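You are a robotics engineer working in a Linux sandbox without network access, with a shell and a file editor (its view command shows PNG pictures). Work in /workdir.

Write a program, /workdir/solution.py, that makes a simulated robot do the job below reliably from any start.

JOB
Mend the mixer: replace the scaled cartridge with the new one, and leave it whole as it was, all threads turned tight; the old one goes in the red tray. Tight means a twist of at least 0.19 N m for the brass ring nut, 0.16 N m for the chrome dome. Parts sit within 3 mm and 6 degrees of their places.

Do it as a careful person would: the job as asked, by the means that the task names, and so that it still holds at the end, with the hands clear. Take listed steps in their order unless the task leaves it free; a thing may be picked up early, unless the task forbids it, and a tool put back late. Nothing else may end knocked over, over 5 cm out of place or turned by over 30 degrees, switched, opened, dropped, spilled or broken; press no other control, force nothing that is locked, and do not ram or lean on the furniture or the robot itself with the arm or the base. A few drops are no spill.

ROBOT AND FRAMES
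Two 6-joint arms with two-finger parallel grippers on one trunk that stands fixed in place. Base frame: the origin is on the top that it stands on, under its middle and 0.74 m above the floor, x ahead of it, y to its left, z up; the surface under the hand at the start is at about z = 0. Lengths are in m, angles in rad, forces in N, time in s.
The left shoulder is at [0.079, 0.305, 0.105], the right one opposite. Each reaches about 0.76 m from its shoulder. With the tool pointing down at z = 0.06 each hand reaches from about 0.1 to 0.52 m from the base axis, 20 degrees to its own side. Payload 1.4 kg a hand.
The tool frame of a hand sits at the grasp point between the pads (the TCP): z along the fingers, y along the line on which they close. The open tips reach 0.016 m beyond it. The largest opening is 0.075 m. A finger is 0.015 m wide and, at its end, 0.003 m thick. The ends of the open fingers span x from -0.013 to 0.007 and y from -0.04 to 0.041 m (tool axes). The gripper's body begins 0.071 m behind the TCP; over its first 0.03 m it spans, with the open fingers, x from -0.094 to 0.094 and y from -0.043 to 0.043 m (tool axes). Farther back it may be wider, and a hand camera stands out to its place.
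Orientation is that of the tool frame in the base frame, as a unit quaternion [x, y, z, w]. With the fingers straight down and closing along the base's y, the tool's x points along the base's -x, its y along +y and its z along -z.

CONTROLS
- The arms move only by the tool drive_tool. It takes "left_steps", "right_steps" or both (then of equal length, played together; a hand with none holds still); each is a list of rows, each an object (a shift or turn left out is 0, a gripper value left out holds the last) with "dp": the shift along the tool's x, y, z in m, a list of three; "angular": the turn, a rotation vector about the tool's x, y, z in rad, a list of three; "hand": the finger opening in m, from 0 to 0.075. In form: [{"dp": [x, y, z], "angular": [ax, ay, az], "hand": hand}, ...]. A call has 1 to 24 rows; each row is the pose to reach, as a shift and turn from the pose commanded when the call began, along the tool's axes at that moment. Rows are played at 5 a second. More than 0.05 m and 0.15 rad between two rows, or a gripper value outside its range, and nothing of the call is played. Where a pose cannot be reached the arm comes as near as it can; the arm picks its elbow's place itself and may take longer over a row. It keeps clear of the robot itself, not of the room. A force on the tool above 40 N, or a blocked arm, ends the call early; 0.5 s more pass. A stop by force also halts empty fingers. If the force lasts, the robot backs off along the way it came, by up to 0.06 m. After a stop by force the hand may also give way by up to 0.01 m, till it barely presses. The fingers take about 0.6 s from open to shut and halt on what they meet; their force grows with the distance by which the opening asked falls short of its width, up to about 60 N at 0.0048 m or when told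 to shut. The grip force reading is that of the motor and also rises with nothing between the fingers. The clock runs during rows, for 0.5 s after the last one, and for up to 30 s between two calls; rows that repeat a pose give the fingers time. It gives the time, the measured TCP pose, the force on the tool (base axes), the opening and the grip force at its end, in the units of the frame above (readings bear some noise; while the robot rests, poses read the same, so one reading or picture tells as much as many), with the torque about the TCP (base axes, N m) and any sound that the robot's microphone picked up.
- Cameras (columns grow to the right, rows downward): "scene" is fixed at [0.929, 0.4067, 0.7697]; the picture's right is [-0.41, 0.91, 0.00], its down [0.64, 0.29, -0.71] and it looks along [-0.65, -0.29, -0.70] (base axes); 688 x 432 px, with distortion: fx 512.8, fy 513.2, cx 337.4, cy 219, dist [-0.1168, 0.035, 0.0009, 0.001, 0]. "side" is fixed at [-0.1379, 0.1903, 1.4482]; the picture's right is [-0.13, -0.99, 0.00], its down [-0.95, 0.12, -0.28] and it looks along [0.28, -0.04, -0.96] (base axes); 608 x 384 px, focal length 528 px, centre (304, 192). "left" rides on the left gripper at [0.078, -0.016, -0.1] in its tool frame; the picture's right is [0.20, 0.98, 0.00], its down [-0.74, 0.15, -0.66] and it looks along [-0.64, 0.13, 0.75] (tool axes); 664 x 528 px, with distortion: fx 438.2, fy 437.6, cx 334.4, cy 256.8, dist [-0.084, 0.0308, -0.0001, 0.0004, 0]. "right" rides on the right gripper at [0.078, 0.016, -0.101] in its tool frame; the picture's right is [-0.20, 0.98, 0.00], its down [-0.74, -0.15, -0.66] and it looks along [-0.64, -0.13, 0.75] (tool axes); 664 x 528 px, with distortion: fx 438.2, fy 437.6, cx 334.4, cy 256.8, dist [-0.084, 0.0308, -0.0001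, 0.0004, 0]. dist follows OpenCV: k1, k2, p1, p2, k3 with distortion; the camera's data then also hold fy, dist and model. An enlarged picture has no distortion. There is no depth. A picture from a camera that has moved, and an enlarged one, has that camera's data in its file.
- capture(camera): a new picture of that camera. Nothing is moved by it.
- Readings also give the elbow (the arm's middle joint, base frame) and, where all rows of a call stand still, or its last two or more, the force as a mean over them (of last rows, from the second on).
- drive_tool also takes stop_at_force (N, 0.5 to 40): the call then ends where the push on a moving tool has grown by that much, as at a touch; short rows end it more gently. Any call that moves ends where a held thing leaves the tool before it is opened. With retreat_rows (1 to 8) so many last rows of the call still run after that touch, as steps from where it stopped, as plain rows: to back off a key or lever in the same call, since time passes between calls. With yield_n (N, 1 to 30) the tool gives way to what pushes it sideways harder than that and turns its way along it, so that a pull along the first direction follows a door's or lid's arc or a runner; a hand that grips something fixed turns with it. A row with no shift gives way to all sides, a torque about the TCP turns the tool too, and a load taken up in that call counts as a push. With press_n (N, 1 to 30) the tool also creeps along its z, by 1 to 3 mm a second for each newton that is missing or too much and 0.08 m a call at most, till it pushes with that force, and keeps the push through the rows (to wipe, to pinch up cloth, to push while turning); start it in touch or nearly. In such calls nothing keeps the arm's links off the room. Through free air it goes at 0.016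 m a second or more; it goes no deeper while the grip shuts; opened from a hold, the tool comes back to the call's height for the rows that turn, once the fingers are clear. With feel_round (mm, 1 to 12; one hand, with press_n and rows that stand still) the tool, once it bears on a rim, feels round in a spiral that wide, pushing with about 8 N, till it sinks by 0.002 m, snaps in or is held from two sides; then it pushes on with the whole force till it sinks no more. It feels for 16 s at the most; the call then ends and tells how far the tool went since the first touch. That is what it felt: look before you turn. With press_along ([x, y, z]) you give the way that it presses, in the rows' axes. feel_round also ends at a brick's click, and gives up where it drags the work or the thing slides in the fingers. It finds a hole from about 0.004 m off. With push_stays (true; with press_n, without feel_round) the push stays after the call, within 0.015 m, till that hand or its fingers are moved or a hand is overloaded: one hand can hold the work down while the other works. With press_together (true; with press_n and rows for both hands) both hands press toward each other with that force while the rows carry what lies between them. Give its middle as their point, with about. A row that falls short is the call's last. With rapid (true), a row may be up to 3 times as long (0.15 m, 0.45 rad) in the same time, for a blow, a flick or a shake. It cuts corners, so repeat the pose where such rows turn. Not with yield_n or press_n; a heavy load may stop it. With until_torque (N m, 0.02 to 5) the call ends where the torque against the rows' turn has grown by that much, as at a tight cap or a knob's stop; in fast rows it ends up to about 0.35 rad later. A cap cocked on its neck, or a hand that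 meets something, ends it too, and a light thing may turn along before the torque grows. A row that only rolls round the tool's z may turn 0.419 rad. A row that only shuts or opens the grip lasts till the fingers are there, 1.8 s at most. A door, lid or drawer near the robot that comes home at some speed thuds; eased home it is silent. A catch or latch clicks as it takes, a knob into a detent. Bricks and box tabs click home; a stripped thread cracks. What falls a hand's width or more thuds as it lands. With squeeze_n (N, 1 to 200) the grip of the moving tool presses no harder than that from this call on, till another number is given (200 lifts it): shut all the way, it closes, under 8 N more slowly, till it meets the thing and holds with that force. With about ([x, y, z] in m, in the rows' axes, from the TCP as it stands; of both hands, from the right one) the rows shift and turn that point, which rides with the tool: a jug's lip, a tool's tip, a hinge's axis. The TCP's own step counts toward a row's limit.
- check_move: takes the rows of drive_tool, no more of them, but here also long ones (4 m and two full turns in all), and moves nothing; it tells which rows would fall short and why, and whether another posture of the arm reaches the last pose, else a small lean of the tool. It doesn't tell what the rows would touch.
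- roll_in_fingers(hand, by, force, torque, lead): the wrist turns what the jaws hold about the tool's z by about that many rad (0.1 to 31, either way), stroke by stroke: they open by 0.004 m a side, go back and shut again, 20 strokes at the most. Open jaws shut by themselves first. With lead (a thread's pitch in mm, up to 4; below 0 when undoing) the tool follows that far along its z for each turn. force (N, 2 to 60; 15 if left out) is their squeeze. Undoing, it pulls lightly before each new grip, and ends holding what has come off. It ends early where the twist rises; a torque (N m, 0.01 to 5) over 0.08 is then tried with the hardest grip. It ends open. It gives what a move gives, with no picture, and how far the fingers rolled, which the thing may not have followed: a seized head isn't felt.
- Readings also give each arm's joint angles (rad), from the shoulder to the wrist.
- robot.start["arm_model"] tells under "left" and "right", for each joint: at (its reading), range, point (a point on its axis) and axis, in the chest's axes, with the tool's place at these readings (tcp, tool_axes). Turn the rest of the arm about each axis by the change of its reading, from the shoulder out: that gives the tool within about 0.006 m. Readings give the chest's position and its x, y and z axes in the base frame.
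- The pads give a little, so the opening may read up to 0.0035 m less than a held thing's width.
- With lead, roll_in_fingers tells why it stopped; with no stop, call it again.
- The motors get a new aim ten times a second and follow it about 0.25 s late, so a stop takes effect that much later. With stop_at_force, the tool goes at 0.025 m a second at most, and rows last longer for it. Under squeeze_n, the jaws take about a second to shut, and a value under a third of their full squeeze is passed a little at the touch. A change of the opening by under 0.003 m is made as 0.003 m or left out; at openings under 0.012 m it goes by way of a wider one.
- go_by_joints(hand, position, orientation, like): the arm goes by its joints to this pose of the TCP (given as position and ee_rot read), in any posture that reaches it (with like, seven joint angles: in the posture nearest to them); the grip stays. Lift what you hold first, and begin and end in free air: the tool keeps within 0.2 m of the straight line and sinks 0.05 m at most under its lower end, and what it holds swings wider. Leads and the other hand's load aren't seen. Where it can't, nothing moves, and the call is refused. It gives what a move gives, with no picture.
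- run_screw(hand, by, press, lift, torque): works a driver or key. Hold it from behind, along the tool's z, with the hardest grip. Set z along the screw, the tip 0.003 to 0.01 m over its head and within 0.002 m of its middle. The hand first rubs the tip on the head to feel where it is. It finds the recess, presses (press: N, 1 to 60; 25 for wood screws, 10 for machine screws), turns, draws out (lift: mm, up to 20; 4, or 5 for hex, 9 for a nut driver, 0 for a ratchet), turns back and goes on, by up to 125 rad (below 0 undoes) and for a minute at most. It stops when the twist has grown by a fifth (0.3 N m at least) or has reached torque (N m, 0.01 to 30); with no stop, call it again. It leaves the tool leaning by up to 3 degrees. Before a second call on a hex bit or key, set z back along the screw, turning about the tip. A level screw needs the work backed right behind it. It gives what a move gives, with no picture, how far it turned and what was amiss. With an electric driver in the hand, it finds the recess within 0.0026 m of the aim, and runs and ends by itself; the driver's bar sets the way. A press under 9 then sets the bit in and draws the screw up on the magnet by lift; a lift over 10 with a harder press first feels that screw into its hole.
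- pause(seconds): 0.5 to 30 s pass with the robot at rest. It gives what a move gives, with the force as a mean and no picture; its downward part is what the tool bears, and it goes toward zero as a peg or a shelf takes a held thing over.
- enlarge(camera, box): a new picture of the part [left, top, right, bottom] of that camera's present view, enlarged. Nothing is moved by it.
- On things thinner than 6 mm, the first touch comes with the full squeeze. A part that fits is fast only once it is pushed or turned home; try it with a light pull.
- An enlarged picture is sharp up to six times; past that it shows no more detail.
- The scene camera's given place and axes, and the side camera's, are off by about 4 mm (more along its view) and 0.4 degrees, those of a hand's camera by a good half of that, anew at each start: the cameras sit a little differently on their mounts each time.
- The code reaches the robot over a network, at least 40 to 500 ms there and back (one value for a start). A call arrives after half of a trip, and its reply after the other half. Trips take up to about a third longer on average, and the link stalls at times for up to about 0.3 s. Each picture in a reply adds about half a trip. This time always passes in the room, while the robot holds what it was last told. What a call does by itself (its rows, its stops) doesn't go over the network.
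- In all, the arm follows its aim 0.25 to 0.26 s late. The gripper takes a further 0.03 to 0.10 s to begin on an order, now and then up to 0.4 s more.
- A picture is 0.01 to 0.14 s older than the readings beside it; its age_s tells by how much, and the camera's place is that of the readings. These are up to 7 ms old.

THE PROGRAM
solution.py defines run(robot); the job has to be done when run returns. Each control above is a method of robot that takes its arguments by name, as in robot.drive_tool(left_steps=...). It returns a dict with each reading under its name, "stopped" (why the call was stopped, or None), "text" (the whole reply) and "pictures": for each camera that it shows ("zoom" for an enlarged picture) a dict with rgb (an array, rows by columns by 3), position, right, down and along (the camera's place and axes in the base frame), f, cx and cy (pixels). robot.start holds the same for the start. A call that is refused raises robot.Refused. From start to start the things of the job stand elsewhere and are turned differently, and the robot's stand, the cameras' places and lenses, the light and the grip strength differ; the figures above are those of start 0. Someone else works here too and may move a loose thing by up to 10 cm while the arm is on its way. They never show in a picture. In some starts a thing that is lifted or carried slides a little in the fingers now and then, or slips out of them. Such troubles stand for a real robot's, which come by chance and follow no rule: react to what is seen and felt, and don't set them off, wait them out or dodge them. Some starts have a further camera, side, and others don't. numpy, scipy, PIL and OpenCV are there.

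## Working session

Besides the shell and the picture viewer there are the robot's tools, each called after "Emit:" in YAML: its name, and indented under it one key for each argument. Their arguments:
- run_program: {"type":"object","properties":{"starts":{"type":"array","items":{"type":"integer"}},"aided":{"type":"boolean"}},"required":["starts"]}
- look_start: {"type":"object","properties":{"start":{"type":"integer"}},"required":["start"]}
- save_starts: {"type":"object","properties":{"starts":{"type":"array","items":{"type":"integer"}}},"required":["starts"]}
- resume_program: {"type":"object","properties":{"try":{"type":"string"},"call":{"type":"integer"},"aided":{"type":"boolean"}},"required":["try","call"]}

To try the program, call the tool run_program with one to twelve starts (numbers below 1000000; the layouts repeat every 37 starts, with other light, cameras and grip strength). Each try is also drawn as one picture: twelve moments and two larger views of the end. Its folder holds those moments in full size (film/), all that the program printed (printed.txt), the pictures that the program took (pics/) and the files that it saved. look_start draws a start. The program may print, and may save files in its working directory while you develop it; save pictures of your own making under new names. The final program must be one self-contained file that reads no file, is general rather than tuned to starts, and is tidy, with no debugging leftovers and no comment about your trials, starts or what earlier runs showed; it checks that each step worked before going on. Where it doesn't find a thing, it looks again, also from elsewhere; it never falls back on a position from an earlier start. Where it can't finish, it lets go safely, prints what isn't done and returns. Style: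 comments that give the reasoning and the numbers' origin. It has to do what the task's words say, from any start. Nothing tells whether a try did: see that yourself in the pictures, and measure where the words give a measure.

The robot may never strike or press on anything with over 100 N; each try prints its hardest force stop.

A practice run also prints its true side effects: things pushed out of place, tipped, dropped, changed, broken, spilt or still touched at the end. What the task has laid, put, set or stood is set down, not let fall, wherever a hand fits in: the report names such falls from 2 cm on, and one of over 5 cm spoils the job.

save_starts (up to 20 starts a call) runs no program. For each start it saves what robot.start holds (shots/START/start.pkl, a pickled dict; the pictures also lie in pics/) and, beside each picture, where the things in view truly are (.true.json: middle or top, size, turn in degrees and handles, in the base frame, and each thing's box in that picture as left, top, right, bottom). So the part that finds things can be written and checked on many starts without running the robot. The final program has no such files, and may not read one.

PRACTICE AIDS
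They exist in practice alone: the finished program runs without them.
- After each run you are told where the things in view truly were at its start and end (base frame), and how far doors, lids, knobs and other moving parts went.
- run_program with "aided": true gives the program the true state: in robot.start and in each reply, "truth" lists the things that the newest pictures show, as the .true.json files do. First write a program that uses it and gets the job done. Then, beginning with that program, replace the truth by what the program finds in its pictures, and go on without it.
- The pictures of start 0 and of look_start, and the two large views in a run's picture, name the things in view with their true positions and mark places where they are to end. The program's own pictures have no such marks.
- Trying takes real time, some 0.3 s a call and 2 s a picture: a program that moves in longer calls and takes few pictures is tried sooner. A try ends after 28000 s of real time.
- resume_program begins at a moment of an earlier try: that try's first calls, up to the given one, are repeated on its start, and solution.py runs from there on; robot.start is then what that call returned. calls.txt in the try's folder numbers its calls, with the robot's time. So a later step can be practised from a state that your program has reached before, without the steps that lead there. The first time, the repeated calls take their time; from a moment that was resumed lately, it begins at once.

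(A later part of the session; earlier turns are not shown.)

```bash
cd /workdir; cp -r src old/src_044; sed -n 404,420p src/p1_base.py; sed -n 420,600p src/p5_bench.py
```

```text
    def joints_for(self, pose, seed=None):
        """Readings at which the tool truly has this pose, limits aside."""
        foot, hand, stretch = self.frames()
        pose = Pose(self.kin.tool.p + np.linalg.solve(stretch, pose.p - self.kin.tool.p), pose.R)
        bent = self.kin.inverse(foot.inv() @ pose @ hand.inv(),
                                self.kin.home if seed is None else seed)
        if bent is None:
            return None
        return bent - self.bend(bent - self.bend(bent - self.errors[self.OFFSET]))

    def room(self, pose):
        """How far the joints stay from their limits at this pose; below 0 it is out of reach."""
        q = self.joints_for(pose)
        return -1.0 if q is None else self.kin.room(q).min()

    def clearance(self, q, tool, hand):
        return abs(min(above, self.room_for(part, pose))) < 10 * MM

    def guesses(self, part, views, place):
        """Up to eight unlike poses about that place, in which the part roughly fits the pictures."""
        poses, rise = [Pose(place - R @ part.heart, R) for R in part.attitudes()], 24 * MM
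        if place[2] < HIGH:
            floor, rise = self.level_at(place), 12 * MM
            poses = [pose.raised(floor - pose(part.shape.corners)[:, 2].min()) for pose in poses]
        kept = []
        for pose in sweep(views, part.shape, poses, place, part.reach / 2, rise):
            if not any(part.is_like(pose, other) for other in kept) and self.is_borne(part, pose):
                kept.append(pose)
                if len(kept) == 8:
                    break
        return kept

    def sharpened(self, lever, views, pose):
        """A guess at the lever's pose, bettered by a finer sweep: its handle's tip is far out."""
        heart, across = pose(lever.heart), unit(np.cross(UP, pose.R[:, 0]))
        poses = [pose.turned(yaw * UP + pitch * across, heart)
                 for yaw in (0, -0.09, 0.09) for pitch in (0, -0.09, 0.09)]
        return sweep(views, lever.shape, poses, heart, 8 * MM, 4 * MM, 2 * MM)[0]

    def recognise(self, part, views, place):
        """How well the part fits the pictures about that place, and in which pose it does so."""
        others, guesses = self.things(part), self.guesses(part, views, place)
        if part is self.lever:
            guesses = [self.sharpened(part, views, pose) for pose in guesses]
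        if self.is_on_top(place):
            # The sweep takes the whole outline to show, which it does not in or on the mixer.
            heights = np.arange(RESTS[part.kind], CATCHES[part.kind] + 2, 2) * MM
            poses, shifts = [self.mixer.pose.raised(z) for z in heights], level_shifts(4 * MM, 2 * MM)
            guesses.append(scan(views, part.shape, poses, shifts, 2 * MM, others)[0])
        fits = [match(views, part.shape, pose, others) for pose in guesses]
        return max([(part.trust(views, pose, score), pose) for pose, score in fits],
                   key=lambda fit: fit[0], default=(0.0, None))

    def sightings(self, part, views=None):
        """Poses at which a part may be: where it was, then what searches near and far bring up.

        The near search covers the 0.1 m by which a part may be moved or roll, and the part itself.
        """
        if part.pose and part is not self.lost:
            yield part.pose
        self.lost, near = part, part.middle if part.pose else self.board.pose.p
        for seed, (middle, reach) in enumerate([(near, 0.18), (self.board.pose.p, 0.4)] * 2):
            self.rise()
            self.arm.fingers(OPEN)
            if seed or not views:
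                views = self.look_over(middle, reach, round(2 + 12 * reach), seed)
            places, best = self.places(part, views, near)[:2 + seed], (0.0, None)
            if part.pose:
                # The plan shows nothing of what has come to rest on the mixer's top or its spout.
                rank = 1 if self.is_on_top(near) else len(places)
                places[rank:rank] = self.half_on(part)(part.heart), self.mixer.pose([0.065, 0, 0.095])
            for place in places:
                if close := self.look_round(place, part.reach, seed):
                    best = max(best, self.recognise(part, close, place), key=lambda fit: fit[0])
                if best[0] > PLAIN:
                    break
            if best[0] > LIKELY:
                part.keyed = part is not self.new
                yield self.settled(part, best[1])

    def settled(self, part, pose):
        """A measured pose, put right where it is near one in which the part rests on the surface."""
        for R in part.restings():
            up = R[2]
            if part is not self.lever:
                # A round part rests so however it is turned about its own axis.
                roll = math.atan2(pose.R[2, 1], pose.R[2, 0])
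                up = turn(roll * UP) @ [math.hypot(*up[:2]), 0, up[2]]
            level = pose.turned(np.cross(pose.R @ up, UP), pose(part.heart))
            points = level(part.shape.probes)
            height = np.min(points[:, 2] - self.level(points))
            if (pose.R @ up)[2] > math.cos(0.12) and abs(height) < 10 * MM:
                return level.raised(-height)
        return pose

    # ------------------------------------------------------------------------ looking closely

    def rests(self, part):
        """Whether a part lies on the surface, in one of the ways in which it can rest by itself."""
        if abs(part.heights[0] - self.level_at(part.middle)) >= 6 * MM:
            return False
        if part is self.lever:
            return any(R[2] @ part.pose.R[2] > math.cos(0.1) for R in part.restings())
        return any(abs(math.acos(R[2, 2]) - part.pose.tilt) < 0.1 for R in part.restings())

    def measure(self, part, view):
        """Update a loose part's pose from a close picture; False if it is not there.

        The scan reaches 9 mm, which is what the fingers' opening leaves to spare on each side.
        """
        others, pose = self.things(part), part.pose
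        freedom = level_freedom(3 * MM, 0.7 * MM, 0.06)
        if self.rests(part):
            pose = pose.raised(self.level_at(part.middle) - part.heights[0])
        else:
            freedom[3:5, 3:5] = 0.05 * np.eye(2)
        turns = [-0.12, -0.06, 0, 0.06, 0.12]
        if abs(pose.R[2, 2]) > 0.9 and part is not self.lever:
            turns, freedom[5] = [0], 0.0        # it looks the same however it is turned
        poses = [pose.turned(yaw * UP, part.middle) for yaw in turns]
        # A lying part is seen at a low angle, where an error in height would put it far off.
        sight = view.camera.p - part.middle
        shifts = np.concatenate([level_shifts(9 * MM, 1.5 * MM) + z * MM * sight / sight[2]
                                 for z in ([0] if part.upright else [0, -2, 2, 4])])
        pose = scan([view], part.shape, poses, shifts, 1.5 * MM, others)[0]
        pose, share = refine([view], part.shape, pose, freedom, others)
        if part.trust([view], pose, share) <= SURE:
            return False
        part.pose = pose
        return True

    def measure_mixer(self, view):
        """Update the mixer's pose from a close picture; False if it is not there.

        What is left of the arm's errors is nearly the same here as where the hand is to work.
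        """
        others, stack = self.load(view.tool) + self.things(self.mixer, *self.mounted), self.stack()
        pose = standing(self.mixer.pose.p * [1, 1, 0], self.mixer.pose.yaw)
        pose = scan([view], stack, [pose], level_shifts(6 * MM, 1.5 * MM), 1.5 * MM, others)[0]
        pose, share = refine([view], stack, pose, level_freedom(3 * MM, 1 * MM, 0.01), others)
        if share > 0.3:
            self.move_mixer(pose)
        return share > 0.3

    def measure_held(self, view):
        """Update the grip; False if the part does not show in the fingers.

        Between flat pads a part can only slide in their plane, or spin.  The grip as it was taken
        is trusted, unless one in which the part has slid fits clearly better.
        """
        shape, guess = self.held.shape, view.tool @ self.grip.inv()
        (x, y, z), pad, still = view.tool.R.T, view.tool(PAD), np.zeros(3)
        freedom = np.array([2 * MM * np.r_[x, still],
                            0.4 * MM * np.r_[y, still],
                            1.5 * MM * np.r_[z, still],
                            0.015 * np.r_[np.cross(y, guess.p - pad), y],
                            0.03 * (self.held is self.lever) * np.r_[still, guess.R[:, 2]]])
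        pose, share = refine([view], shape, guess, freedom)
        poses = [guess.turned(pitch * y, pad) for pitch in np.arange(-0.48, 0.5, 0.06)]
        shifts = level_shifts(12 * MM, 1.5 * MM) @ np.array([x, z, y])
        slid = scan([view], shape, poses, shifts, 1.5 * MM)[0]
        slid, slid_share = refine([view], shape, slid, 2 * freedom)
        self.grip = (slid if slid_share > share + 0.06 else pose).inv() @ view.tool
        return max(share, slid_share) > 0.3

    def measure_stem(self, part, view):
        """Find an upright cartridge's turn, up to a quarter, from its square stem."""
        yaws = part.pose.yaw + np.radians(np.arange(-44, 46, 2))
        poses, shifts = [standing(part.pose.p, yaw) for yaw in yaws], level_shifts(2 * MM, 0.5 * MM)
        stem = scan([view], Shape(STEM), poses, shifts, 0.5 * MM, self.things(part))[0]
        part.pose = standing(part.pose.p, stem.yaw)

    def shown(self, view, points, *but):
        """Which points the picture shows, past the hand, its load and the things about."""
        shown = view.sees(points, 3, 4 * MM)
        for thing in self.load(view.tool) + self.things(*but):
            shown &= ~thing.hides(view.camera.p, points, 5 * MM)
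        return shown

    def is_clear(self, view, spot):
        """Whether the picture shows nothing but the board round a spot, as far as it shows it."""
        cells = spot + level_shifts(25 * MM, 5 * MM)
        cells = cells[self.shown(view, cells)]
        return view.sample(view.colours['green'], view.project(cells)).sum() >= 0.9 * len(cells)

    def tray_stayed(self, view):
        """Whether the picture shows red where the tray should be, and none just round it."""
        local = level_shifts(0.12, 4 * MM) + BOARD_TOP * UP
        cells, eye = self.tray.pose(local), self.tray.pose.inv()(view.camera.p)
        inner, edge, outer = (TRAY_HULL.hides(eye, local, grown * MM) for grown in (-6, 6, 25))
        shown = self.shown(view, cells, self.tray)
        red = view.sample(view.colours['red'], view.project(cells)) > 0
        return all(right[shown & zone].sum() > 0.92 * (shown & zone).sum()
                   for right, zone in ((red, inner), (~red, outer & ~edge)))
```

```bash
cd /workdir; sed -n 1,430p src/p6_job.py
```

```text
# ---------------------------------------------------------------------------- the job

# The threads: their pitch, the turns from start to seat, and the twist asked for, in N m.
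LEAD = 1.5 * MM
TURNS = {'nut': 3.0, 'dome': 1.5}
TIGHT = {'nut': 0.19, 'dome': 0.16}
STROKE = 1.6            # how far the hand turns to each side of the arm's bearing; its stop is at 2.1
RUNNING = 40            # the squeeze for a loose thread, in N: light enough to let the part centre
# How far up its axis a toppled part is gripped, in mm: where its bulk is.
WAIST = {'cartridge': 16.0, 'nut': 5.0, 'dome': 4.0, 'lever': 11.0}
# Where a part is tried in turn if it does not go on, in mm.  The pictures place it to about
# 1.3 mm along x and 0.7 mm along y, and the parts' lead-ins take up about 2 mm.
FEELING = [(0, 0), (2, 0), (-2, 0), (0, 2), (0, -2), (4, 1), (-4, -1), (3, -2), (-3, 2)]


def hold(point, yaw, lean):
    """The tool pose that has the pads on a point."""
    tool = pointing_down(point, yaw, lean)
    return tool.shifted(-tool.R @ PAD)


def upright_hold(part, yaw, lean, higher):
    """The hold on an upright part that takes the finger tips as low as they may go, or higher."""
    tips_below_pads = (TIP - PAD[2]) * math.cos(lean) + 6.5 * MM * abs(math.sin(lean))
    return part.pose @ hold((part.tips + higher + tips_below_pads) * UP, yaw - part.pose.yaw, lean)


def slant(grip):
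    """How far a hand on the lever has come round from its top, over the back of its cap."""
    return wrap(math.atan2(grip.R[0, 2], -grip.R[2, 2]) - math.pi / 2) + math.pi / 2


def needs_dragging(grip):
    """Whether a lever so held can be righted by its handle's tip, but not by the wrist alone."""
    least = 1.0 if grip.R[1, 1] > 0 else 0.7        # the wrist leans farther one way than the other
    return not (is_endwise(grip) or by_handle(grip)) and least < slant(grip) < 2.75


def best_of(options, merit):
    """The best option, by a merit of up to 1; the longer the search, the less will do."""
    best = 0.0, None
    for tried, option in enumerate(options):
        best = max(best, (merit(option), option), key=lambda entry: entry[0])
        if best[0] >= max(0.95 - tried / 200, 0.01):
            break
    return best[1]


class Job(Bench):
    """Takes the mixer apart and puts it together again."""

    def __init__(self, arm):
        super().__init__(arm)
        self.steps = [(self.remove, part) for part in (self.lever, self.dome, self.nut, self.old)]
        self.steps += [(self.fit, part) for part in (self.new, self.nut, self.dome, self.lever)]
        self.surveyed = False
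        self.held_width = 0.0       # the opening when the fingers last shut on something
        self.failed = []            # holds that came to nothing

    # ------------------------------------------------------------------------ getting about

    def travel(self, tool):
        """Up, across and down again to a pose in free air."""
        self.rise()
        q = self.arm.joints_for(self.aloft(tool))
        if q is None:
            raise Mishap('a place is out of reach')
        self.arm.swing(q)
        self.arm.move(tool)

    def leeway(self, tool, opening, obstacles):
        """How well a pose suits the arm: 1 with room to spare all round, 0 or less if not at all.

        Room to spare is 12 mm, thrice the arm's error, and 0.25 rad in each joint.
        """
        arm, board = self.arm, self.board.pose
        q = arm.joints_for(tool)
        if q is None or arm.kin.room(q).min() < arm.SPARE - 0.01:
            return -1.0
        hand = Thing('hand', arm.hand(opening), tool)
        points = tool(hand.shape.probes)
        # The fingers may come close to the surface; the rest of the hand should not.
        heights = points[:, 2] - self.level(points) + 10 * MM * (hand.shape.probes[:, 2] > -45 * MM)
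        clearance = min(heights.min(), arm.clearance(q, tool, hand.shape) - 6 * MM,
                        *[hand.distance(thing) for thing in obstacles])
        # Nothing is known of what stands behind the board, so the hand rather keeps out of there.
        away = board.R[:, 1] * np.sign((board.p - self.foot) @ board.R[:, 1])
        beyond = ((points - board.p) @ away).max() - BOARD_SIZE[1] / 2
        return min(1.0, clearance / (12 * MM), np.delete(arm.kin.room(q), arm.PITCH).min() / 0.25,
                   np.interp(beyond, [0.02, 0.1], [1, 0.1]))

    def way_up(self, tool):
        """Poses along the way from a hold up to where the hand can swing."""
        hover = self.arm.leaned(tool.raised(HOVER))
        aloft = self.aloft(hover)
        return [tool, tool.toward(hover, 0.5),
                *[self.arm.leaned(hover.toward(aloft, k / 3)) for k in range(4)]]

    def access(self, tool, part, opening=None):
        """The least leeway on the way down to a hold on a part."""
        obstacles = self.things(*([self.mixer, *self.mounted] if part in self.mounted else [part]))
        opening = opening or part.opening(self.grip if part is self.held else part.pose.inv() @ tool)
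        leeway = self.leeway(tool, opening, obstacles)
        if leeway <= 0:
            return leeway
        return min(leeway, *[self.leeway(pose, opening, obstacles) for pose in self.way_up(tool)[1:]])

    def is_allowed(self, tool):
        """Near the foot or the trunk, the controller has the last word on where the hand may go."""
        far = min(gap(tool.p, self.foot), gap(tool.p, TRUNK)) > 0.22
        return far or self.arm.allows(*self.way_up(tool)[::-1])

    # ------------------------------------------------------------------------ choosing grips

    def holds(self, part):
        """The ways to grip a part where it is, the better ones first.

        A lean of 0.35 rad is what the wrist needs to take a part up over the mixer's top.
        """
        bearing = self.arm.bearing(part.pose.p)
        sides = {'lever': [0, math.pi], 'cartridge': QUARTERS}.get(part.kind, CIRCLE)
        yaws = sorted(part.pose.yaw + np.array(sides), key=lambda yaw: abs(wrap(yaw - bearing)))
        if part.upright:
            return [upright_hold(part, yaw, lean, higher) for higher in (0, 4 * MM)
                    for lean in (0.35, 0.5, 0.2, 0, -0.2) for yaw in yaws]
        axis = part.pose.R[:, 2]
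        waist = part.pose(WAIST[part.kind] * MM * UP)
        if part is self.lever:
            return self.cap_holds(part, waist)
        if axis[2] < -0.8:
            return [hold(waist, yaw, lean) for lean in (0.85, 0.35, 0, -0.3) for yaw in yaws]
        # In a tight spot the hand may come askew and tilted; the pads then square the part up.
        lengthwise = math.atan2(-axis[1], -axis[0])
        return [hold(waist, lengthwise + end + askew, lean).turned(tilt * axis, waist)
                for askew in (0, 0.25, -0.25, 0.42, -0.42) for tilt in (0, 0.28, -0.28)
                for lean in (0, 0.38, -0.3) for end in (0, math.pi)]

    def cap_holds(self, lever, waist):
        """Holds on a toppled lever: across its cap or, if it lies on its side, on the cap's faces."""
        across = lever.pose.R[:, 1]
        if abs(across[2]) > 0.7:
            across, waist = lever.pose.R[:, 2], lever.pose(lever.centre * 0.83) + 8 * MM * UP
        tools = []
        for lean in (0.35, 0, 0.6, -0.25, -0.5, 0.85):
            for y in (across, -across):
                yaw = math.atan2(-y[0], y[1])
                tool = hold(waist, yaw, lean).turned(math.asin(y[2]) * heading(yaw), waist)
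                hand = self.arm.hand(lever.width_at(lever.pose.inv() @ tool) + 8 * MM)
                if Thing('hand', hand, tool).distance(lever) > 1 * MM:
                    tools.append(tool)
        return tools

    def handle_holds(self, lever):
        """Holds across the lever's handle, for when its cap lies in a corner."""
        if abs(lever.pose.R[2, 1]) >= 0.4:
            return []
        point = lever.pose([38 * MM, 0, 22 * MM])
        point[2] = max(point[2], self.level_at(point) + 11 * MM)
        return [hold(point, lever.pose.yaw + end, lean)
                for lean in (0.35, 0, -0.25) for end in (0, math.pi)]

    def home(self, part, grip):
        """Where a part so gripped would sit in the mixer; a round one is turned to suit the arm."""
        seat = self.seat(part)
        if part.threaded:
            yaw = (seat @ grip @ pointing_down((0, 0, 0), 0).inv()).yaw
            seat = seat.turned((self.arm.bearing(seat.p) - yaw) * UP)
        return seat

    def entry(self, part, grip):
        """The tool pose that holds a part upright, just above all that is on the mixer."""
        seat = self.home(part, grip)
        top = max(thing.heights[1] for thing in [self.mixer, *self.mounted] if thing is not part)
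        return seat.raised(top + 6 * MM - seat.p[2]) @ grip

    def suits_mixer(self, part, grip):
        """Whether a part can be fitted, or taken off, with this grip."""
        arm, home = self.arm, self.home(part, grip) @ grip
        hand = Thing('hand', arm.hand(part.width), home)
        below = [thing for thing in [self.mixer, *self.mounted] if thing is not part]
        return (grip.R[2, 2] < -0.8 and part.width_at(grip) == part.width
                and min(arm.room(self.entry(part, grip)), arm.room(home)) > arm.SPARE
                and all(hand.distance(thing) > 0 for thing in below))

    def useful_holds(self, part):
        """The holds that get a part into the mixer, or turn it a quarter of the way to upright."""
        axis, inward = part.pose.R[:, 2], part.pose.inv()
        if part.upright:
            return (tool for tool in self.holds(part) if self.suits_mixer(part, inward @ tool))
        if part is self.lever:
            return (tool for tool in self.holds(part) if slant(inward @ tool) < 2.75)
        if axis[2] < -0.8:
            return (tool for tool in self.holds(part) if tool.R[2, 2] > -0.7)
        # Slanting by 45 degrees from its top end, a grip suits both ways of resting.
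        point, lean = (53 * MM, 0.8) if part.kind == 'cartridge' else (14 * MM, 0.87)
        return iter([hold(part.pose(point * UP), math.atan2(-axis[1], -axis[0]), lean)])

    def best_hold(self, part):
        """The hold to take on a part, or None; one of less use only if it is far easier to get at."""
        def merit(tool):
            access = self.access(tool, part)
            if any(np.all(np.less(tool.offset(other), (10 * MM, 0.1))) for other in self.failed):
                access /= 100
            return access if access > 0 and self.is_allowed(tool) else 0.0

        if part in self.mounted:
            return best_of(self.useful_holds(part), merit) or best_of(self.holds(part), merit)
        choices = [self.useful_holds(part), self.holds(part)]
        if part is self.lever:
            choices.append(self.handle_holds(part))
        best, least = None, 0.0
        for tools in choices:
            if least < 0.5 and (tool := best_of(tools, merit)) and merit(tool) > least:
                best, least = tool, 2 * merit(tool)
        return best

    def attitude(self):
        """How the held part is best set down: as near upright as the hand can follow it.

        From 0.16 rad off it settles by itself; the squat lever does so from 0.9 rad.
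        """
        grip, hand = self.grip, self.arm.hand(self.arm.width)
        bulk = hand.corners[hand.corners[:, 2] < -45 * MM]
        axis = grip.R[:, 0] if is_endwise(grip) else grip.R[:, 1]
        tilts = (0.3, 0.6, 0.75) if self.held is self.lever else (math.pi / 2, math.pi / 2 + 0.1)
        for tilt in (0, 0.08, 0.16, *tilts, math.pi):
            pose = min((self.held.rested(turn(way * tilt * axis)) for way in (1, -1)),
                       key=lambda pose: (pose @ grip).R[2, 2])
            if (pose @ grip)(bulk)[:, 2].min() > 7 * MM:
                break
        return pose

    def turns_at(self, spot):
        """Poses for the held part at a spot, those first that are easiest on the wrist."""
        attitude = self.attitude()
        poses = [standing(spot, yaw) @ attitude for yaw in CIRCLE]
        return sorted(poses, key=lambda pose: -self.arm.room(pose @ self.grip))

    def spots(self, avoid=()):
        """Free places on the board; first those with room, near the mixer and at an easy reach."""
        length, width = np.array(BOARD_SIZE) / 2 - 40 * MM
        cells = self.board.pose(grid(np.linspace(-length, length, 19), np.linspace(-width, width, 7),
                                     [BOARD_TOP]))
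        taken = np.vstack([*[thing.pose(thing.shape.probes) for thing in self.things()], *avoid])
        room = np.linalg.norm((cells[:, None] - taken)[..., :2], axis=2).min(1)
        cost = [0.5 * gap(cell, self.mixer.pose.p) + abs(gap(cell, self.foot) - 0.27) for cell in cells]
        order = np.argsort(cost - 3 * np.minimum(room, 0.08))
        return cells[order][room[order] > 45 * MM]

    def parking(self, avoid):
        """A free pose on the board for the held part, from which it can be taken on with ease."""
        part = self.held

        def merit(pose):
            there = copy.copy(part)
            there.pose = pose
            room = self.room_for(part, pose) / (45 * MM)
            if room < 0.4 or (now := self.access(pose @ self.grip, part)) <= 0:
                return 0.0
            later = islice(self.useful_holds(there), 1 if there.upright else 4)
            return min(room, now, max([0.05, *[self.access(tool, there) for tool in later]]))

        pose = best_of((pose for spot in self.spots(avoid) for pose in self.turns_at(spot)[:14]), merit)
        if pose is None:
            raise GiveUp(f'there is no free place for the {part.name}')
        return pose

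    # ------------------------------------------------------------------------ picking and placing

    def close_on(self, part, width, squeeze=FULL):
        """Shut the fingers; the pads give a little, so the opening may read up to 3.5 mm low."""
        if abs(self.arm.fingers(0, squeeze) - width) >= 4 * MM:
            raise Mishap(f'the fingers missed the {part.name}')
        self.held_width = self.arm.width

    def take(self, part, grip):
        """Note a part as held.  The pads have centred it, and turned its axis into their plane."""
        pose = grip.inv()
        if not is_endwise(grip):
            axis, pad = pose.R[:, 2], pose(grip(PAD) * UP)
            pose = pose.turned(math.asin(axis[1]) * unit(np.cross([0, 1, 0], axis)), pad)
            pose = pose.shifted([0, -pad[1], 0])
        self.held, self.grip, self.lost = part, pose.inv(), None
        if part in self.mounted:
            self.mounted.remove(part)

    def mount(self, part):
        """Note a part as being on the mixer."""
        self.mounted.append(part)
        part.pose, self.lost = self.seat(part), None

    def holding(self):
        """Whether the part is still between the fingers, which shut on when it slips out."""
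        return self.held is not None and self.arm.width > self.held_width - 5 * MM

    def check_holding(self):
        if not self.holding():
            raise Mishap(f'the {self.held.name} slipped out of the fingers')

    def look_at_held(self):
        """Take a picture, and measure in it how the part lies in the fingers."""
        self.check_holding()
        view = self.arm.look()
        if not self.measure_held(view):
            raise Mishap(f'the {self.held.name} is not in the fingers as it should be')
        return view

    def let_go(self):
        part, arm = self.held, self.arm
        part.pose = arm.pose @ self.grip.inv()
        arm.ease()
        self.held = None
        arm.fingers(part.opening(self.grip))

    def pick(self, part, tool):
        """Grip a loose part and lift it; False if it is not where it was taken to be."""
        arm, grip = self.arm, part.pose.inv() @ tool
        self.failed.append(tool)
        self.rise()
        arm.fingers(part.opening(grip))
        self.travel(tool.raised(HOVER))
        if not self.measure(part, arm.look()):
            return False
        tool = part.pose @ grip
        arm.move(tool.raised(25 * MM))
        if arm.press(arm.leaned(tool), 5 * MM, 5 * MM) > 4.5 * MM:
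            arm.ease()      # a finger has come down on something
            return False
        arm.settle(tool, 1 * MM)
        try:
            self.close_on(part, part.width_at(grip))
        except Mishap:
            arm.fingers(part.opening(grip))
            return False
        grip = part.pose.inv() @ arm.pose
        if part.threaded and self.is_on_top(part.pose.p) and not self.comes_free():
            self.mount(part)
            raise Mishap(f'the {part.name} is caught on its thread')
        self.take(part, grip)
        self.failed.clear()
        arm.move(arm.pose.raised(HOVER), step=0.015)
        return True

    def set_down(self, pose, free=8 * MM):
        """Lower the held part, feeling for the surface from `free` above it on, and let go."""
        arm, part, tool = self.arm, self.held, pose @ self.grip
        arm.move(tool.raised(free), step=0.015)
        arm.press(tool.raised(-2 * MM), 3 * MM)
        self.check_holding()
        self.let_go()
        part.pose = pose
        if pose.tilt < 0.8:     # it rights itself
            part.pose = standing([*part.middle[:2], part.heights[0]], pose.yaw)
        if is_endwise(self.grip):
            arm.move(arm.pose @ Pose([0, 0, -0.035]), step=0.01)    # one finger is under it
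        arm.move(arm.pose.raised(HOVER), step=0.015)

    def park(self):
        """Set the held part down on a place on the board that a last look shows to be free."""
        part, taken = self.held, []
        self.rise()
        self.check_holding()
        if part is self.lever and needs_dragging(self.grip) and self.drag_upright():
            return
        for _ in range(8):
            pose = self.parking(taken)
            spot = np.array([*pose(part.centre)[:2], BOARD_TOP])
            if self.is_allowed(pose @ self.grip):
                self.travel((pose @ self.grip).raised(HOVER))
                self.check_holding()
                view = self.arm.look()
                known = self.measure_held(view)
                clear = known and self.is_clear(view, spot)
                if clear or not known or len(taken) > 2:
                    # Unless all is as expected, the surface is felt for all the way down.
                    self.set_down(pose, 8 * MM if clear else HOVER)
                    return
            taken.append(spot)
        raise GiveUp('the board is too crowded')

    def drag(self, end):
        """The lever's pose and the tool's, as it is righted on its way to this pose on the board.

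        The hand leans till the handle hangs 0.45 rad past the vertical, and stands it on its tip.
        As the hand then sinks and backs away, the tip trails and turns the cap between the pads.
        """
        way, pad = np.sign(self.grip.R[1, 1]), self.grip(PAD)
        lean = np.clip(slant(self.grip) - 1.2, 0.35, 1.35)

        def path(share):
            pose = end @ self.lever.rested(turn([0, (1 - share) * (slant(self.grip) - lean), 0]))
            over = end(pad + [0.085 * (1 - share) ** 2, 0, 0])      # it backs away by a handle's length
            pose = pose.shifted((over - pose(pad)) * [1, 1, 0])
            yaw = end.yaw + (way < 0) * math.pi
            return pose, hold(pose(pad), yaw, way * (lean + share * (0.35 - lean)))

        return path

    def drag_upright(self):
        """Right the held lever on a free stretch of the board; False if there is none."""
        arm, lever = self.arm, self.lever

        def merit(end):
            on_board = self.board.covers(end([[0.14, 0, 0]]), -10 * MM)[0]
            if not on_board or arm.room(self.drag(end)(0)[1]) < 0.1:
                return 0.0
            poses, tools = zip(*map(self.drag(end), np.linspace(0, 1, 5)))
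            room = min(self.room_for(lever, pose) for pose in poses) / (45 * MM)
            if room <= 0.4:
                return 0.0
            return min(room, self.access(tools[0], lever), self.access(tools[-1], lever),
                       *[self.leeway(tool, lever.width, self.things()) for tool in tools])

        end = best_of((standing(spot, yaw) for spot in self.spots() for yaw in CIRCLE), merit)
        if end is None:
            return False
        self.travel(self.drag(end)(0)[1].raised(HOVER))
        self.look_at_held()
        path = self.drag(end)
        arm.move(path(0)[1].raised(8 * MM), step=0.015)
        arm.push(path(0)[1], rest=1)
        self.close_on(lever, lever.width, 15)       # enough to carry it, yet it can turn
        arm.arrived(arm.follow(lambda share: path(share)[1], (0.006, 0.05)))
        self.grip = end.inv() @ path(1)[1]
        self.set_down(end, 0.0)
        return True

    def inspect(self, part, yaws, side=None):
```

```bash
cd /workdir; sed -n 430,840p src/p6_job.py
```

```text
    def inspect(self, part, yaws, side=None):
        """An enlarged picture of an upright cartridge, with the hand turned to one of these yaws.

        If a side is given, the camera looks past it, along the tangent.  None if there is no room.
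        """
        arm = self.arm
        for yaw in sorted(yaws, key=lambda yaw: abs(wrap(yaw - arm.bearing(part.pose.p)))):
            tool = arm.leaned(pointing_down(part.pose.p + 0.02 * heading(yaw) + 0.115 * UP, yaw))
            if side is not None:
                beside = ((tool @ arm.mount).p - part.pose.p) @ heading(side)
                tool = tool.shifted((17.5 * MM - beside) * heading(side))
            if self.access(tool, part, OPEN) > 0:
                self.travel(tool)
                return arm.look(part.pose(45 * MM * UP), 40 * MM)
        return None

    def read_key(self, part):
        """Find how a standing cartridge is turned; False if it is no longer where it was.

        The rib is square to the stem, and seen side-on it widens the outline from 17.5 to 19.5 mm.
        If too few sides can be seen, the cartridge stays unkeyed and will be set down elsewhere.
        """
        self.rise()
        self.arm.fingers(OPEN)
        view = self.inspect(part, CIRCLE)
        if view is None:
            return True
        if not self.measure(part, view):
            return False
        self.measure_stem(part, view)
        bearing, possible = self.arm.bearing(part.pose.p), []
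        for side in sorted(part.pose.yaw + QUARTERS, key=lambda side: -abs(math.sin(side - bearing))):
            view = self.inspect(part, [side - math.pi / 2, side + math.pi / 2], side)
            if view is None:
                possible.append(side)
                continue
            if not self.measure(part, view):
                return False
            self.measure_stem(part, view)
            if flank(view, part.pose.p, side) > 18.5:
                possible = [side]
                break
        if len(possible) == 1:
            # The rib is a quarter turn from the cartridge's +x.
            quarters = round(wrap(possible[0] - part.pose.yaw) / (math.pi / 2)) - 1
            part.pose, part.keyed = part.pose.turned(quarters * math.pi / 2 * UP), True
        return True

    def pick_up(self, part):
        """Get a loose part into the hand from wherever it is, with the most useful grip there is."""
        for pose in self.sightings(part):
            part.pose = pose
            if not part.keyed and part.upright and self.rests(part) and not self.read_key(part):
                continue
            tool = self.best_hold(part)
            if tool and self.pick(part, tool):
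                return
        raise GiveUp(f'the {part.name} is nowhere to be found where the hand can get at it')

    def fetch(self, part):
        """Get a part into the hand with a grip that suits the mixer, setting it down between grips."""
        for _ in range(6):
            if not self.held:
                self.pick_up(part)
            if part.keyed and self.suits_mixer(part, self.grip):
                return
            self.park()
        raise GiveUp(f'the {part.name} cannot be got into the hand the right way')

    # ------------------------------------------------------------------------ threads

    def round_axis(self, part, bottom, yaw):
        """The upright hold on a threaded part whose bottom is at this height on the mixer."""
        axis = self.mixer.pose.p
        return pointing_down(axis + (bottom + part.tips + TIP) * UP, self.arm.bearing(axis) + yaw)

    def hand_yaw(self):
        """How far the hand is turned, as `round_axis` counts it."""
        x = self.arm.pose.R[:, 0]
        return wrap(math.atan2(-x[1], -x[0]) - self.arm.bearing(self.mixer.pose.p))

    def stroke(self, part, bottom, start, end, **options):
        """Turn the hand about the mixer's axis, following the thread; returns the yaw reached.

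        The wrist's own roll would not do, as its axis is some degrees off the thread's.
        """
        def path(share):
            turned = share * (end - start)
            return self.round_axis(part, bottom + LEAD * turned / (2 * math.pi), start + turned)

        self.arm.follow(path, (0.04, 0.135), **options)
        return self.hand_yaw()

    def regrip(self, part, bottom, yaw):
        """Open the fingers and swing them back round the part."""
        arm, start, goal = self.arm, self.hand_yaw(), self.round_axis(part, bottom, yaw)
        if arm.width < part.width + 10 * MM:
            arm.fingers(part.width + 16 * MM)

        def path(share):
            return self.round_axis(part, bottom, start + share * (yaw - start))

        arm.arrived(arm.follow(path, (0.04, 0.38), rest=2, rapid=True))     # rapid rows take 0.45 rad
        if arm.pose.offset(goal)[0] > 1.5 * MM:
            arm.settle(goal, 1.5 * MM)

    def comes_free(self):
        """Pull lightly: 6 mm of pull moves a free part that far, one still on its thread 1 mm."""
        arm = self.arm
        before, start = arm.pose.p[2], arm.goal
        arm.push(start.raised(6 * MM))
        if arm.pose.p[2] - before > 3 * MM:
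            return True
        arm.push(start, rest=1)
        return False

    def unscrew(self, part):
        """Undo a thread half a turn at a time, and end holding the part, once it has come free."""
        arm, seat, turned = self.arm, SEATS[part.kind] * MM, 0.0
        arm.move(self.round_axis(part, seat + 0.03, self.hand_yaw()))
        arm.move(self.round_axis(part, seat, self.hand_yaw()), step=0.01)
        while turned < TURNS[part.kind] + 3:
            bottom = min(seat + turned * LEAD, RESTS[part.kind] * MM)
            self.regrip(part, bottom, -STROKE)
            self.close_on(part, part.width, RUNNING if turned else FULL)
            reached = self.stroke(part, bottom + 0.5 * MM, -STROKE, STROKE)
            turned += max(reached + STROKE, 0.5) / (2 * math.pi)
            part.pose = self.mixer.pose.raised(RESTS[part.kind] * MM)
            grip = part.pose.inv() @ arm.pose
            if turned > TURNS[part.kind] and self.comes_free():
                arm.fingers(0)
                self.take(part, grip)
                return
        raise Mishap(f'the {part.name} does not come off its thread')

    def twist(self, part, bottom):
        """Turn on in small steps with the hardest grip; returns the most twist that was felt.

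        The wrist's own friction is in the reading, so it is first read with open fingers.  It grows
        under load, so the turn goes on to about twice the twist that is asked for.
        """
        arm, yaw, most = self.arm, 0.5, 0.0
        self.regrip(part, bottom, yaw + 0.3)
        self.stroke(part, bottom, yaw + 0.3, yaw, rest=2)
        idle = arm.torque[2]
        self.close_on(part, part.width)
        for _ in range(28):
            yaw -= 0.025
            arm.push(self.round_axis(part, bottom - 0.5 * MM, yaw), rest=1)
            most = max(most, arm.torque[2] - idle)
            if most > TIGHT[part.kind] + 0.17:
                break
        arm.ease()
        return most

    def screw_on(self, part):
        """Run a part that rests on its thread's start down, and tighten it.

        The hand leads the thread by 1 mm, a push of 3 N, so that it takes.  A stop on torque may be
        mere friction, so each is tried by `twist`; a thread that is tight too soon is crossed.
        """
        arm, seat, turned = self.arm, SEATS[part.kind] * MM, 0.0
        arm.move(self.round_axis(part, RESTS[part.kind] * MM, self.hand_yaw()), step=0.005)
        while turned < TURNS[part.kind] + 3:
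            bottom = max(RESTS[part.kind] * MM - turned * LEAD, seat)
            self.regrip(part, bottom, STROKE)
            self.close_on(part, part.width, RUNNING)
            reached = self.stroke(part, bottom - 1 * MM, STROKE, -STROKE, until_torque=0.22)
            turned += max(STROKE - reached, 0.5) / (2 * math.pi)
            if arm.stopped and self.twist(part, bottom) > TIGHT[part.kind] + 0.08:
                if turned < TURNS[part.kind] - 0.75:
                    raise Mishap(f'the {part.name} is tight before it is home')
                arm.fingers(part.width + 16 * MM)
                return
        raise Mishap(f'the {part.name} does not get tight')

    # ------------------------------------------------------------------------ taking apart

    def vantage(self, tool):
        """A pose above and a little beside this one, from which the most of the mixer's top shows."""
        view = View(self.arm.robot.start['pictures'][self.arm.side], self.arm)
        top, pose = Shape(lathe((23, 110), (23, 118))), self.mixer.pose
        if self.mounted:
            top, pose = assembly(self.mounted[-1].kind), self.mounted[-1].pose

        def shown(candidate):
            view.tool = candidate
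            return len(expected_edges(view, top, pose, self.load(candidate), 3)[0])

        shifts = [reach * heading(yaw) for reach in (0.015, 0.035) for yaw in CIRCLE[::3]]
        return max((self.aloft(tool.shifted(shift)) for shift in shifts), key=shown)

    def look_at_mixer(self, tool):
        """Measure the mixer and the held part from near this pose; find the mixer if it has moved."""
        for seed in range(3):
            before = self.mixer.pose
            self.travel(self.vantage(tool))
            if self.measure_mixer(self.look_at_held() if self.held else self.arm.look()):
                return
            self.rise()
            self.find_mixer(self.look_over(before.p, 0.18, 4, seed))
            tool = self.mixer.pose @ before.inv() @ tool
        raise Mishap('the mixer is not to be seen clearly')

    def pull_off(self, part, grip):
        """Grip a push-fitted part and draw it straight up."""
        arm, tool = self.arm, part.pose @ grip
        arm.move(tool.raised(0.03))
        arm.settle(tool, 1 * MM)
        self.close_on(part, part.width)
        self.take(part, part.pose.inv() @ arm.pose)
        rise = self.entry(part, self.grip).p[2] - arm.goal.p[2]
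        arm.arrived(arm.push(arm.goal.raised(rise), 4 * MM))

    def take_off(self, part):
        """Get a part off the mixer and into the hand."""
        arm, tool = self.arm, self.best_hold(part)
        if tool is None:
            raise GiveUp('the mixer stands where the hand cannot work on it')
        grip = part.pose.inv() @ tool
        self.rise()
        arm.fingers(part.opening(grip))
        self.look_at_mixer(tool)
        arm.move(self.aloft(part.pose @ grip))
        if part.threaded:
            self.unscrew(part)
            arm.move(arm.pose.raised(self.entry(part, self.grip).p[2] - arm.pose.p[2]), step=0.008)
        else:
            self.pull_off(part, grip)
        self.check_holding()

    def discard(self):
        """Set the held cartridge down in the middle of the tray, which may have been moved."""
        part, moved = self.held, True
        for seed in range(4):
            poses = self.turns_at(self.tray.pose.p + TRAY_FLOOR * UP)
            pose = best_of(poses, lambda pose: self.access(pose @ self.grip, part))
            if pose is None:
                raise GiveUp('the tray is out of reach')
            self.travel((pose @ self.grip).raised(HOVER))
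            if self.tray_stayed(self.look_at_held()) or not moved:
                self.set_down(pose)
                self.check_tray(part)
                return
            self.rise()
            before = self.tray.pose.p
            self.find_tray(self.look_over(before, 0.16, 3, seed))
            moved = gap(before, self.tray.pose.p) > 10 * MM
        raise Mishap('the tray is never where it was seen')

    def check_tray(self, part):
        """See that a part that was put in the tray has stayed in it, upright or not."""
        if not self.measure(part, self.arm.look()):
            self.lost = part
            part.pose, self.lost = next(self.sightings(part), part.pose), None
        if np.any(np.abs(self.tray.pose.inv()(part.middle)[:2]) > np.array(TRAY_SIZE) / 2 - 15 * MM):
            raise Mishap(f'the {part.name} is not in the tray')

    def remove(self, part):
        """Take a part off, or up from where it fell, and put it in the tray or aside."""
        if part in self.mounted:
            self.take_off(part)
        else:
            self.pick_up(part)
        if part is self.old:
            self.discard()
        else:
            self.park()

    # ------------------------------------------------------------------------ putting together

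    def slide_on(self, part):
        """Lower the held part onto the mixer, as far as it goes with a light push."""
        arm = self.arm
        self.look_at_mixer(self.entry(part, self.grip))
        seat = self.home(part, self.grip)
        arm.move(self.entry(part, self.grip).raised(4 * MM), step=0.015)
        arm.settle(self.entry(part, self.grip), 1 * MM)
        # Each try runs from 4 mm above where the part can catch to 2 mm past where it rests.  The
        # cartridge is aimed at 95 mm only: that is 11 mm past where its rib can catch.
        top = CATCHES[part.kind] + 4
        bottom = 95.0 if part is self.new else RESTS[part.kind] - 2
        twists = [] if part.threaded else [0.06, -0.06]
        tries = [(x, y, 0) for x, y in FEELING] + [(0, 0, yaw) for yaw in twists]
        while tries:
            x, y, yaw = tries.pop(0)
            tool = seat.turned(yaw * UP).shifted([x * MM, y * MM, 0]) @ self.grip
            arm.settle(tool.raised((top - SEATS[part.kind]) * MM))
            short = arm.press(arm.goal.raised((bottom - top) * MM), 6 * MM)
            self.check_holding()
            if short < 7.5 * MM:
                return
            if part is self.new and short < 17 * MM and not yaw:
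                tries = [(x, y, yaw) for yaw in twists]     # it is in the bore, but its rib has caught
            arm.ease()
        raise Mishap(f'the {part.name} does not go on')

    def press_home(self, part):
        """Press a push fit 13 mm past its seat: 35 N at most, and 9 mm short if it is home."""
        arm = self.arm
        home = self.home(part, self.grip) @ self.grip
        short = arm.press(arm.goal.raised(home.p[2] - arm.goal.p[2] - 13 * MM), 12 * MM, 2 * MM)
        self.check_holding()
        if part is self.new and short > 12 * MM:
            raise Mishap(f'the {part.name} does not go home')

    def thumb_down(self):
        """Press on the lever's cap with the shut finger tips, which cannot slide as a grip can."""
        arm = self.arm
        arm.move(arm.pose.raised(35 * MM), step=0.015)
        arm.fingers(0)
        cap = self.seat(self.lever)(27.5 * MM * UP)
        tool = arm.leaned(pointing_down(cap + 0.025 * UP, arm.bearing(cap), 0.3))
        tool = tool.shifted(cap - tool([3 * MM, 0, TIP]))
        arm.settle(tool.raised(5 * MM))
        arm.press(arm.goal.raised(-22 * MM), 14 * MM, 2 * MM)
        arm.ease()

    def fit(self, part):
        """Put a part on the mixer and make it fast; one that went on badly first comes off again."""
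        arm = self.arm
        if part in self.mounted:
            self.take_off(part)
        self.fetch(part)
        self.slide_on(part)
        if not part.threaded and not arm.snapped:
            self.press_home(part)
        self.let_go()
        self.mount(part)
        if part.threaded:
            self.screw_on(part)
        if part is self.lever and not arm.snapped:
            self.thumb_down()
            if not arm.snapped:
                raise Mishap('the lever does not snap home')
        arm.move(arm.pose.raised(0.03), step=0.01)
        if part is self.lever:
            # Each part is seen in its place as the next is fitted; the last needs a look of its own.
            self.look_at_mixer(arm.pose)

    # ------------------------------------------------------------------------ the whole job

    def recover(self):
        """After a mishap, get the hand empty and clear, so that the next attempt starts afresh."""
        arm, part = self.arm, self.held
        arm.ease()
        if self.holding():
            if self.is_on_top(arm.pose.p):
                rise = max(0.0, self.entry(part, self.grip).p[2] - arm.pose.p[2])
                arm.push(arm.pose.raised(rise), 4 * MM)
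            if part is self.new:
                part.keyed = False      # a misread key may be what went wrong
            self.park()
        elif part:
            part.pose, self.held, self.lost = arm.pose @ self.grip.inv(), None, part
            arm.move(arm.pose.raised(0.03), step=0.01)
        else:
            arm.fingers(min(OPEN, arm.width + 20 * MM))
        self.rise()

    def persist(self, step, *parts):
        """Carry out a step, starting it afresh after a mishap or a picture that defeats the fits."""
        for attempt in range(6):
            self.attempt = attempt
            try:
                if attempt:
                    self.recover()
                step(*parts)
                return
            except GiveUp:
                raise
            except Exception as mishap:
                print(f'Trying again, because {mishap}.')
        raise GiveUp('one step gave trouble time and again')

    def stand_down(self):
        """Leave things safe: what is held is set down, if need be just where the hand is."""
        with suppress(Exception):
            self.recover()
            return
        with suppress(Exception):
            if self.holding():
                self.arm.press(self.arm.goal.raised(-self.lowest(self.arm.pose)), 3 * MM, 5 * MM)
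                self.let_go()
            self.rise()

    def mend(self):
        """Work through the steps; those that are not done stay in the list."""
        try:
            self.persist(self.survey)
            self.surveyed = True
            while self.steps:
                self.persist(*self.steps[0])
                self.steps.pop(0)
        except GiveUp as reason:
            self.stand_down()
            print(f'The {self.arm.side} arm stopped, because {reason}.')


def run(robot):
    """The left arm does the job; the right one takes over if the left cannot find the things."""
    for side in ('left', 'right'):
        job = Job(Arm(robot, side))
        job.mend()
        if job.surveyed:
            break
    if job.steps:
        print('Not done:', ', '.join(f'{step.__name__} the {part.name}' for step, part in job.steps))
    else:
        print('The mixer is mended.')
```

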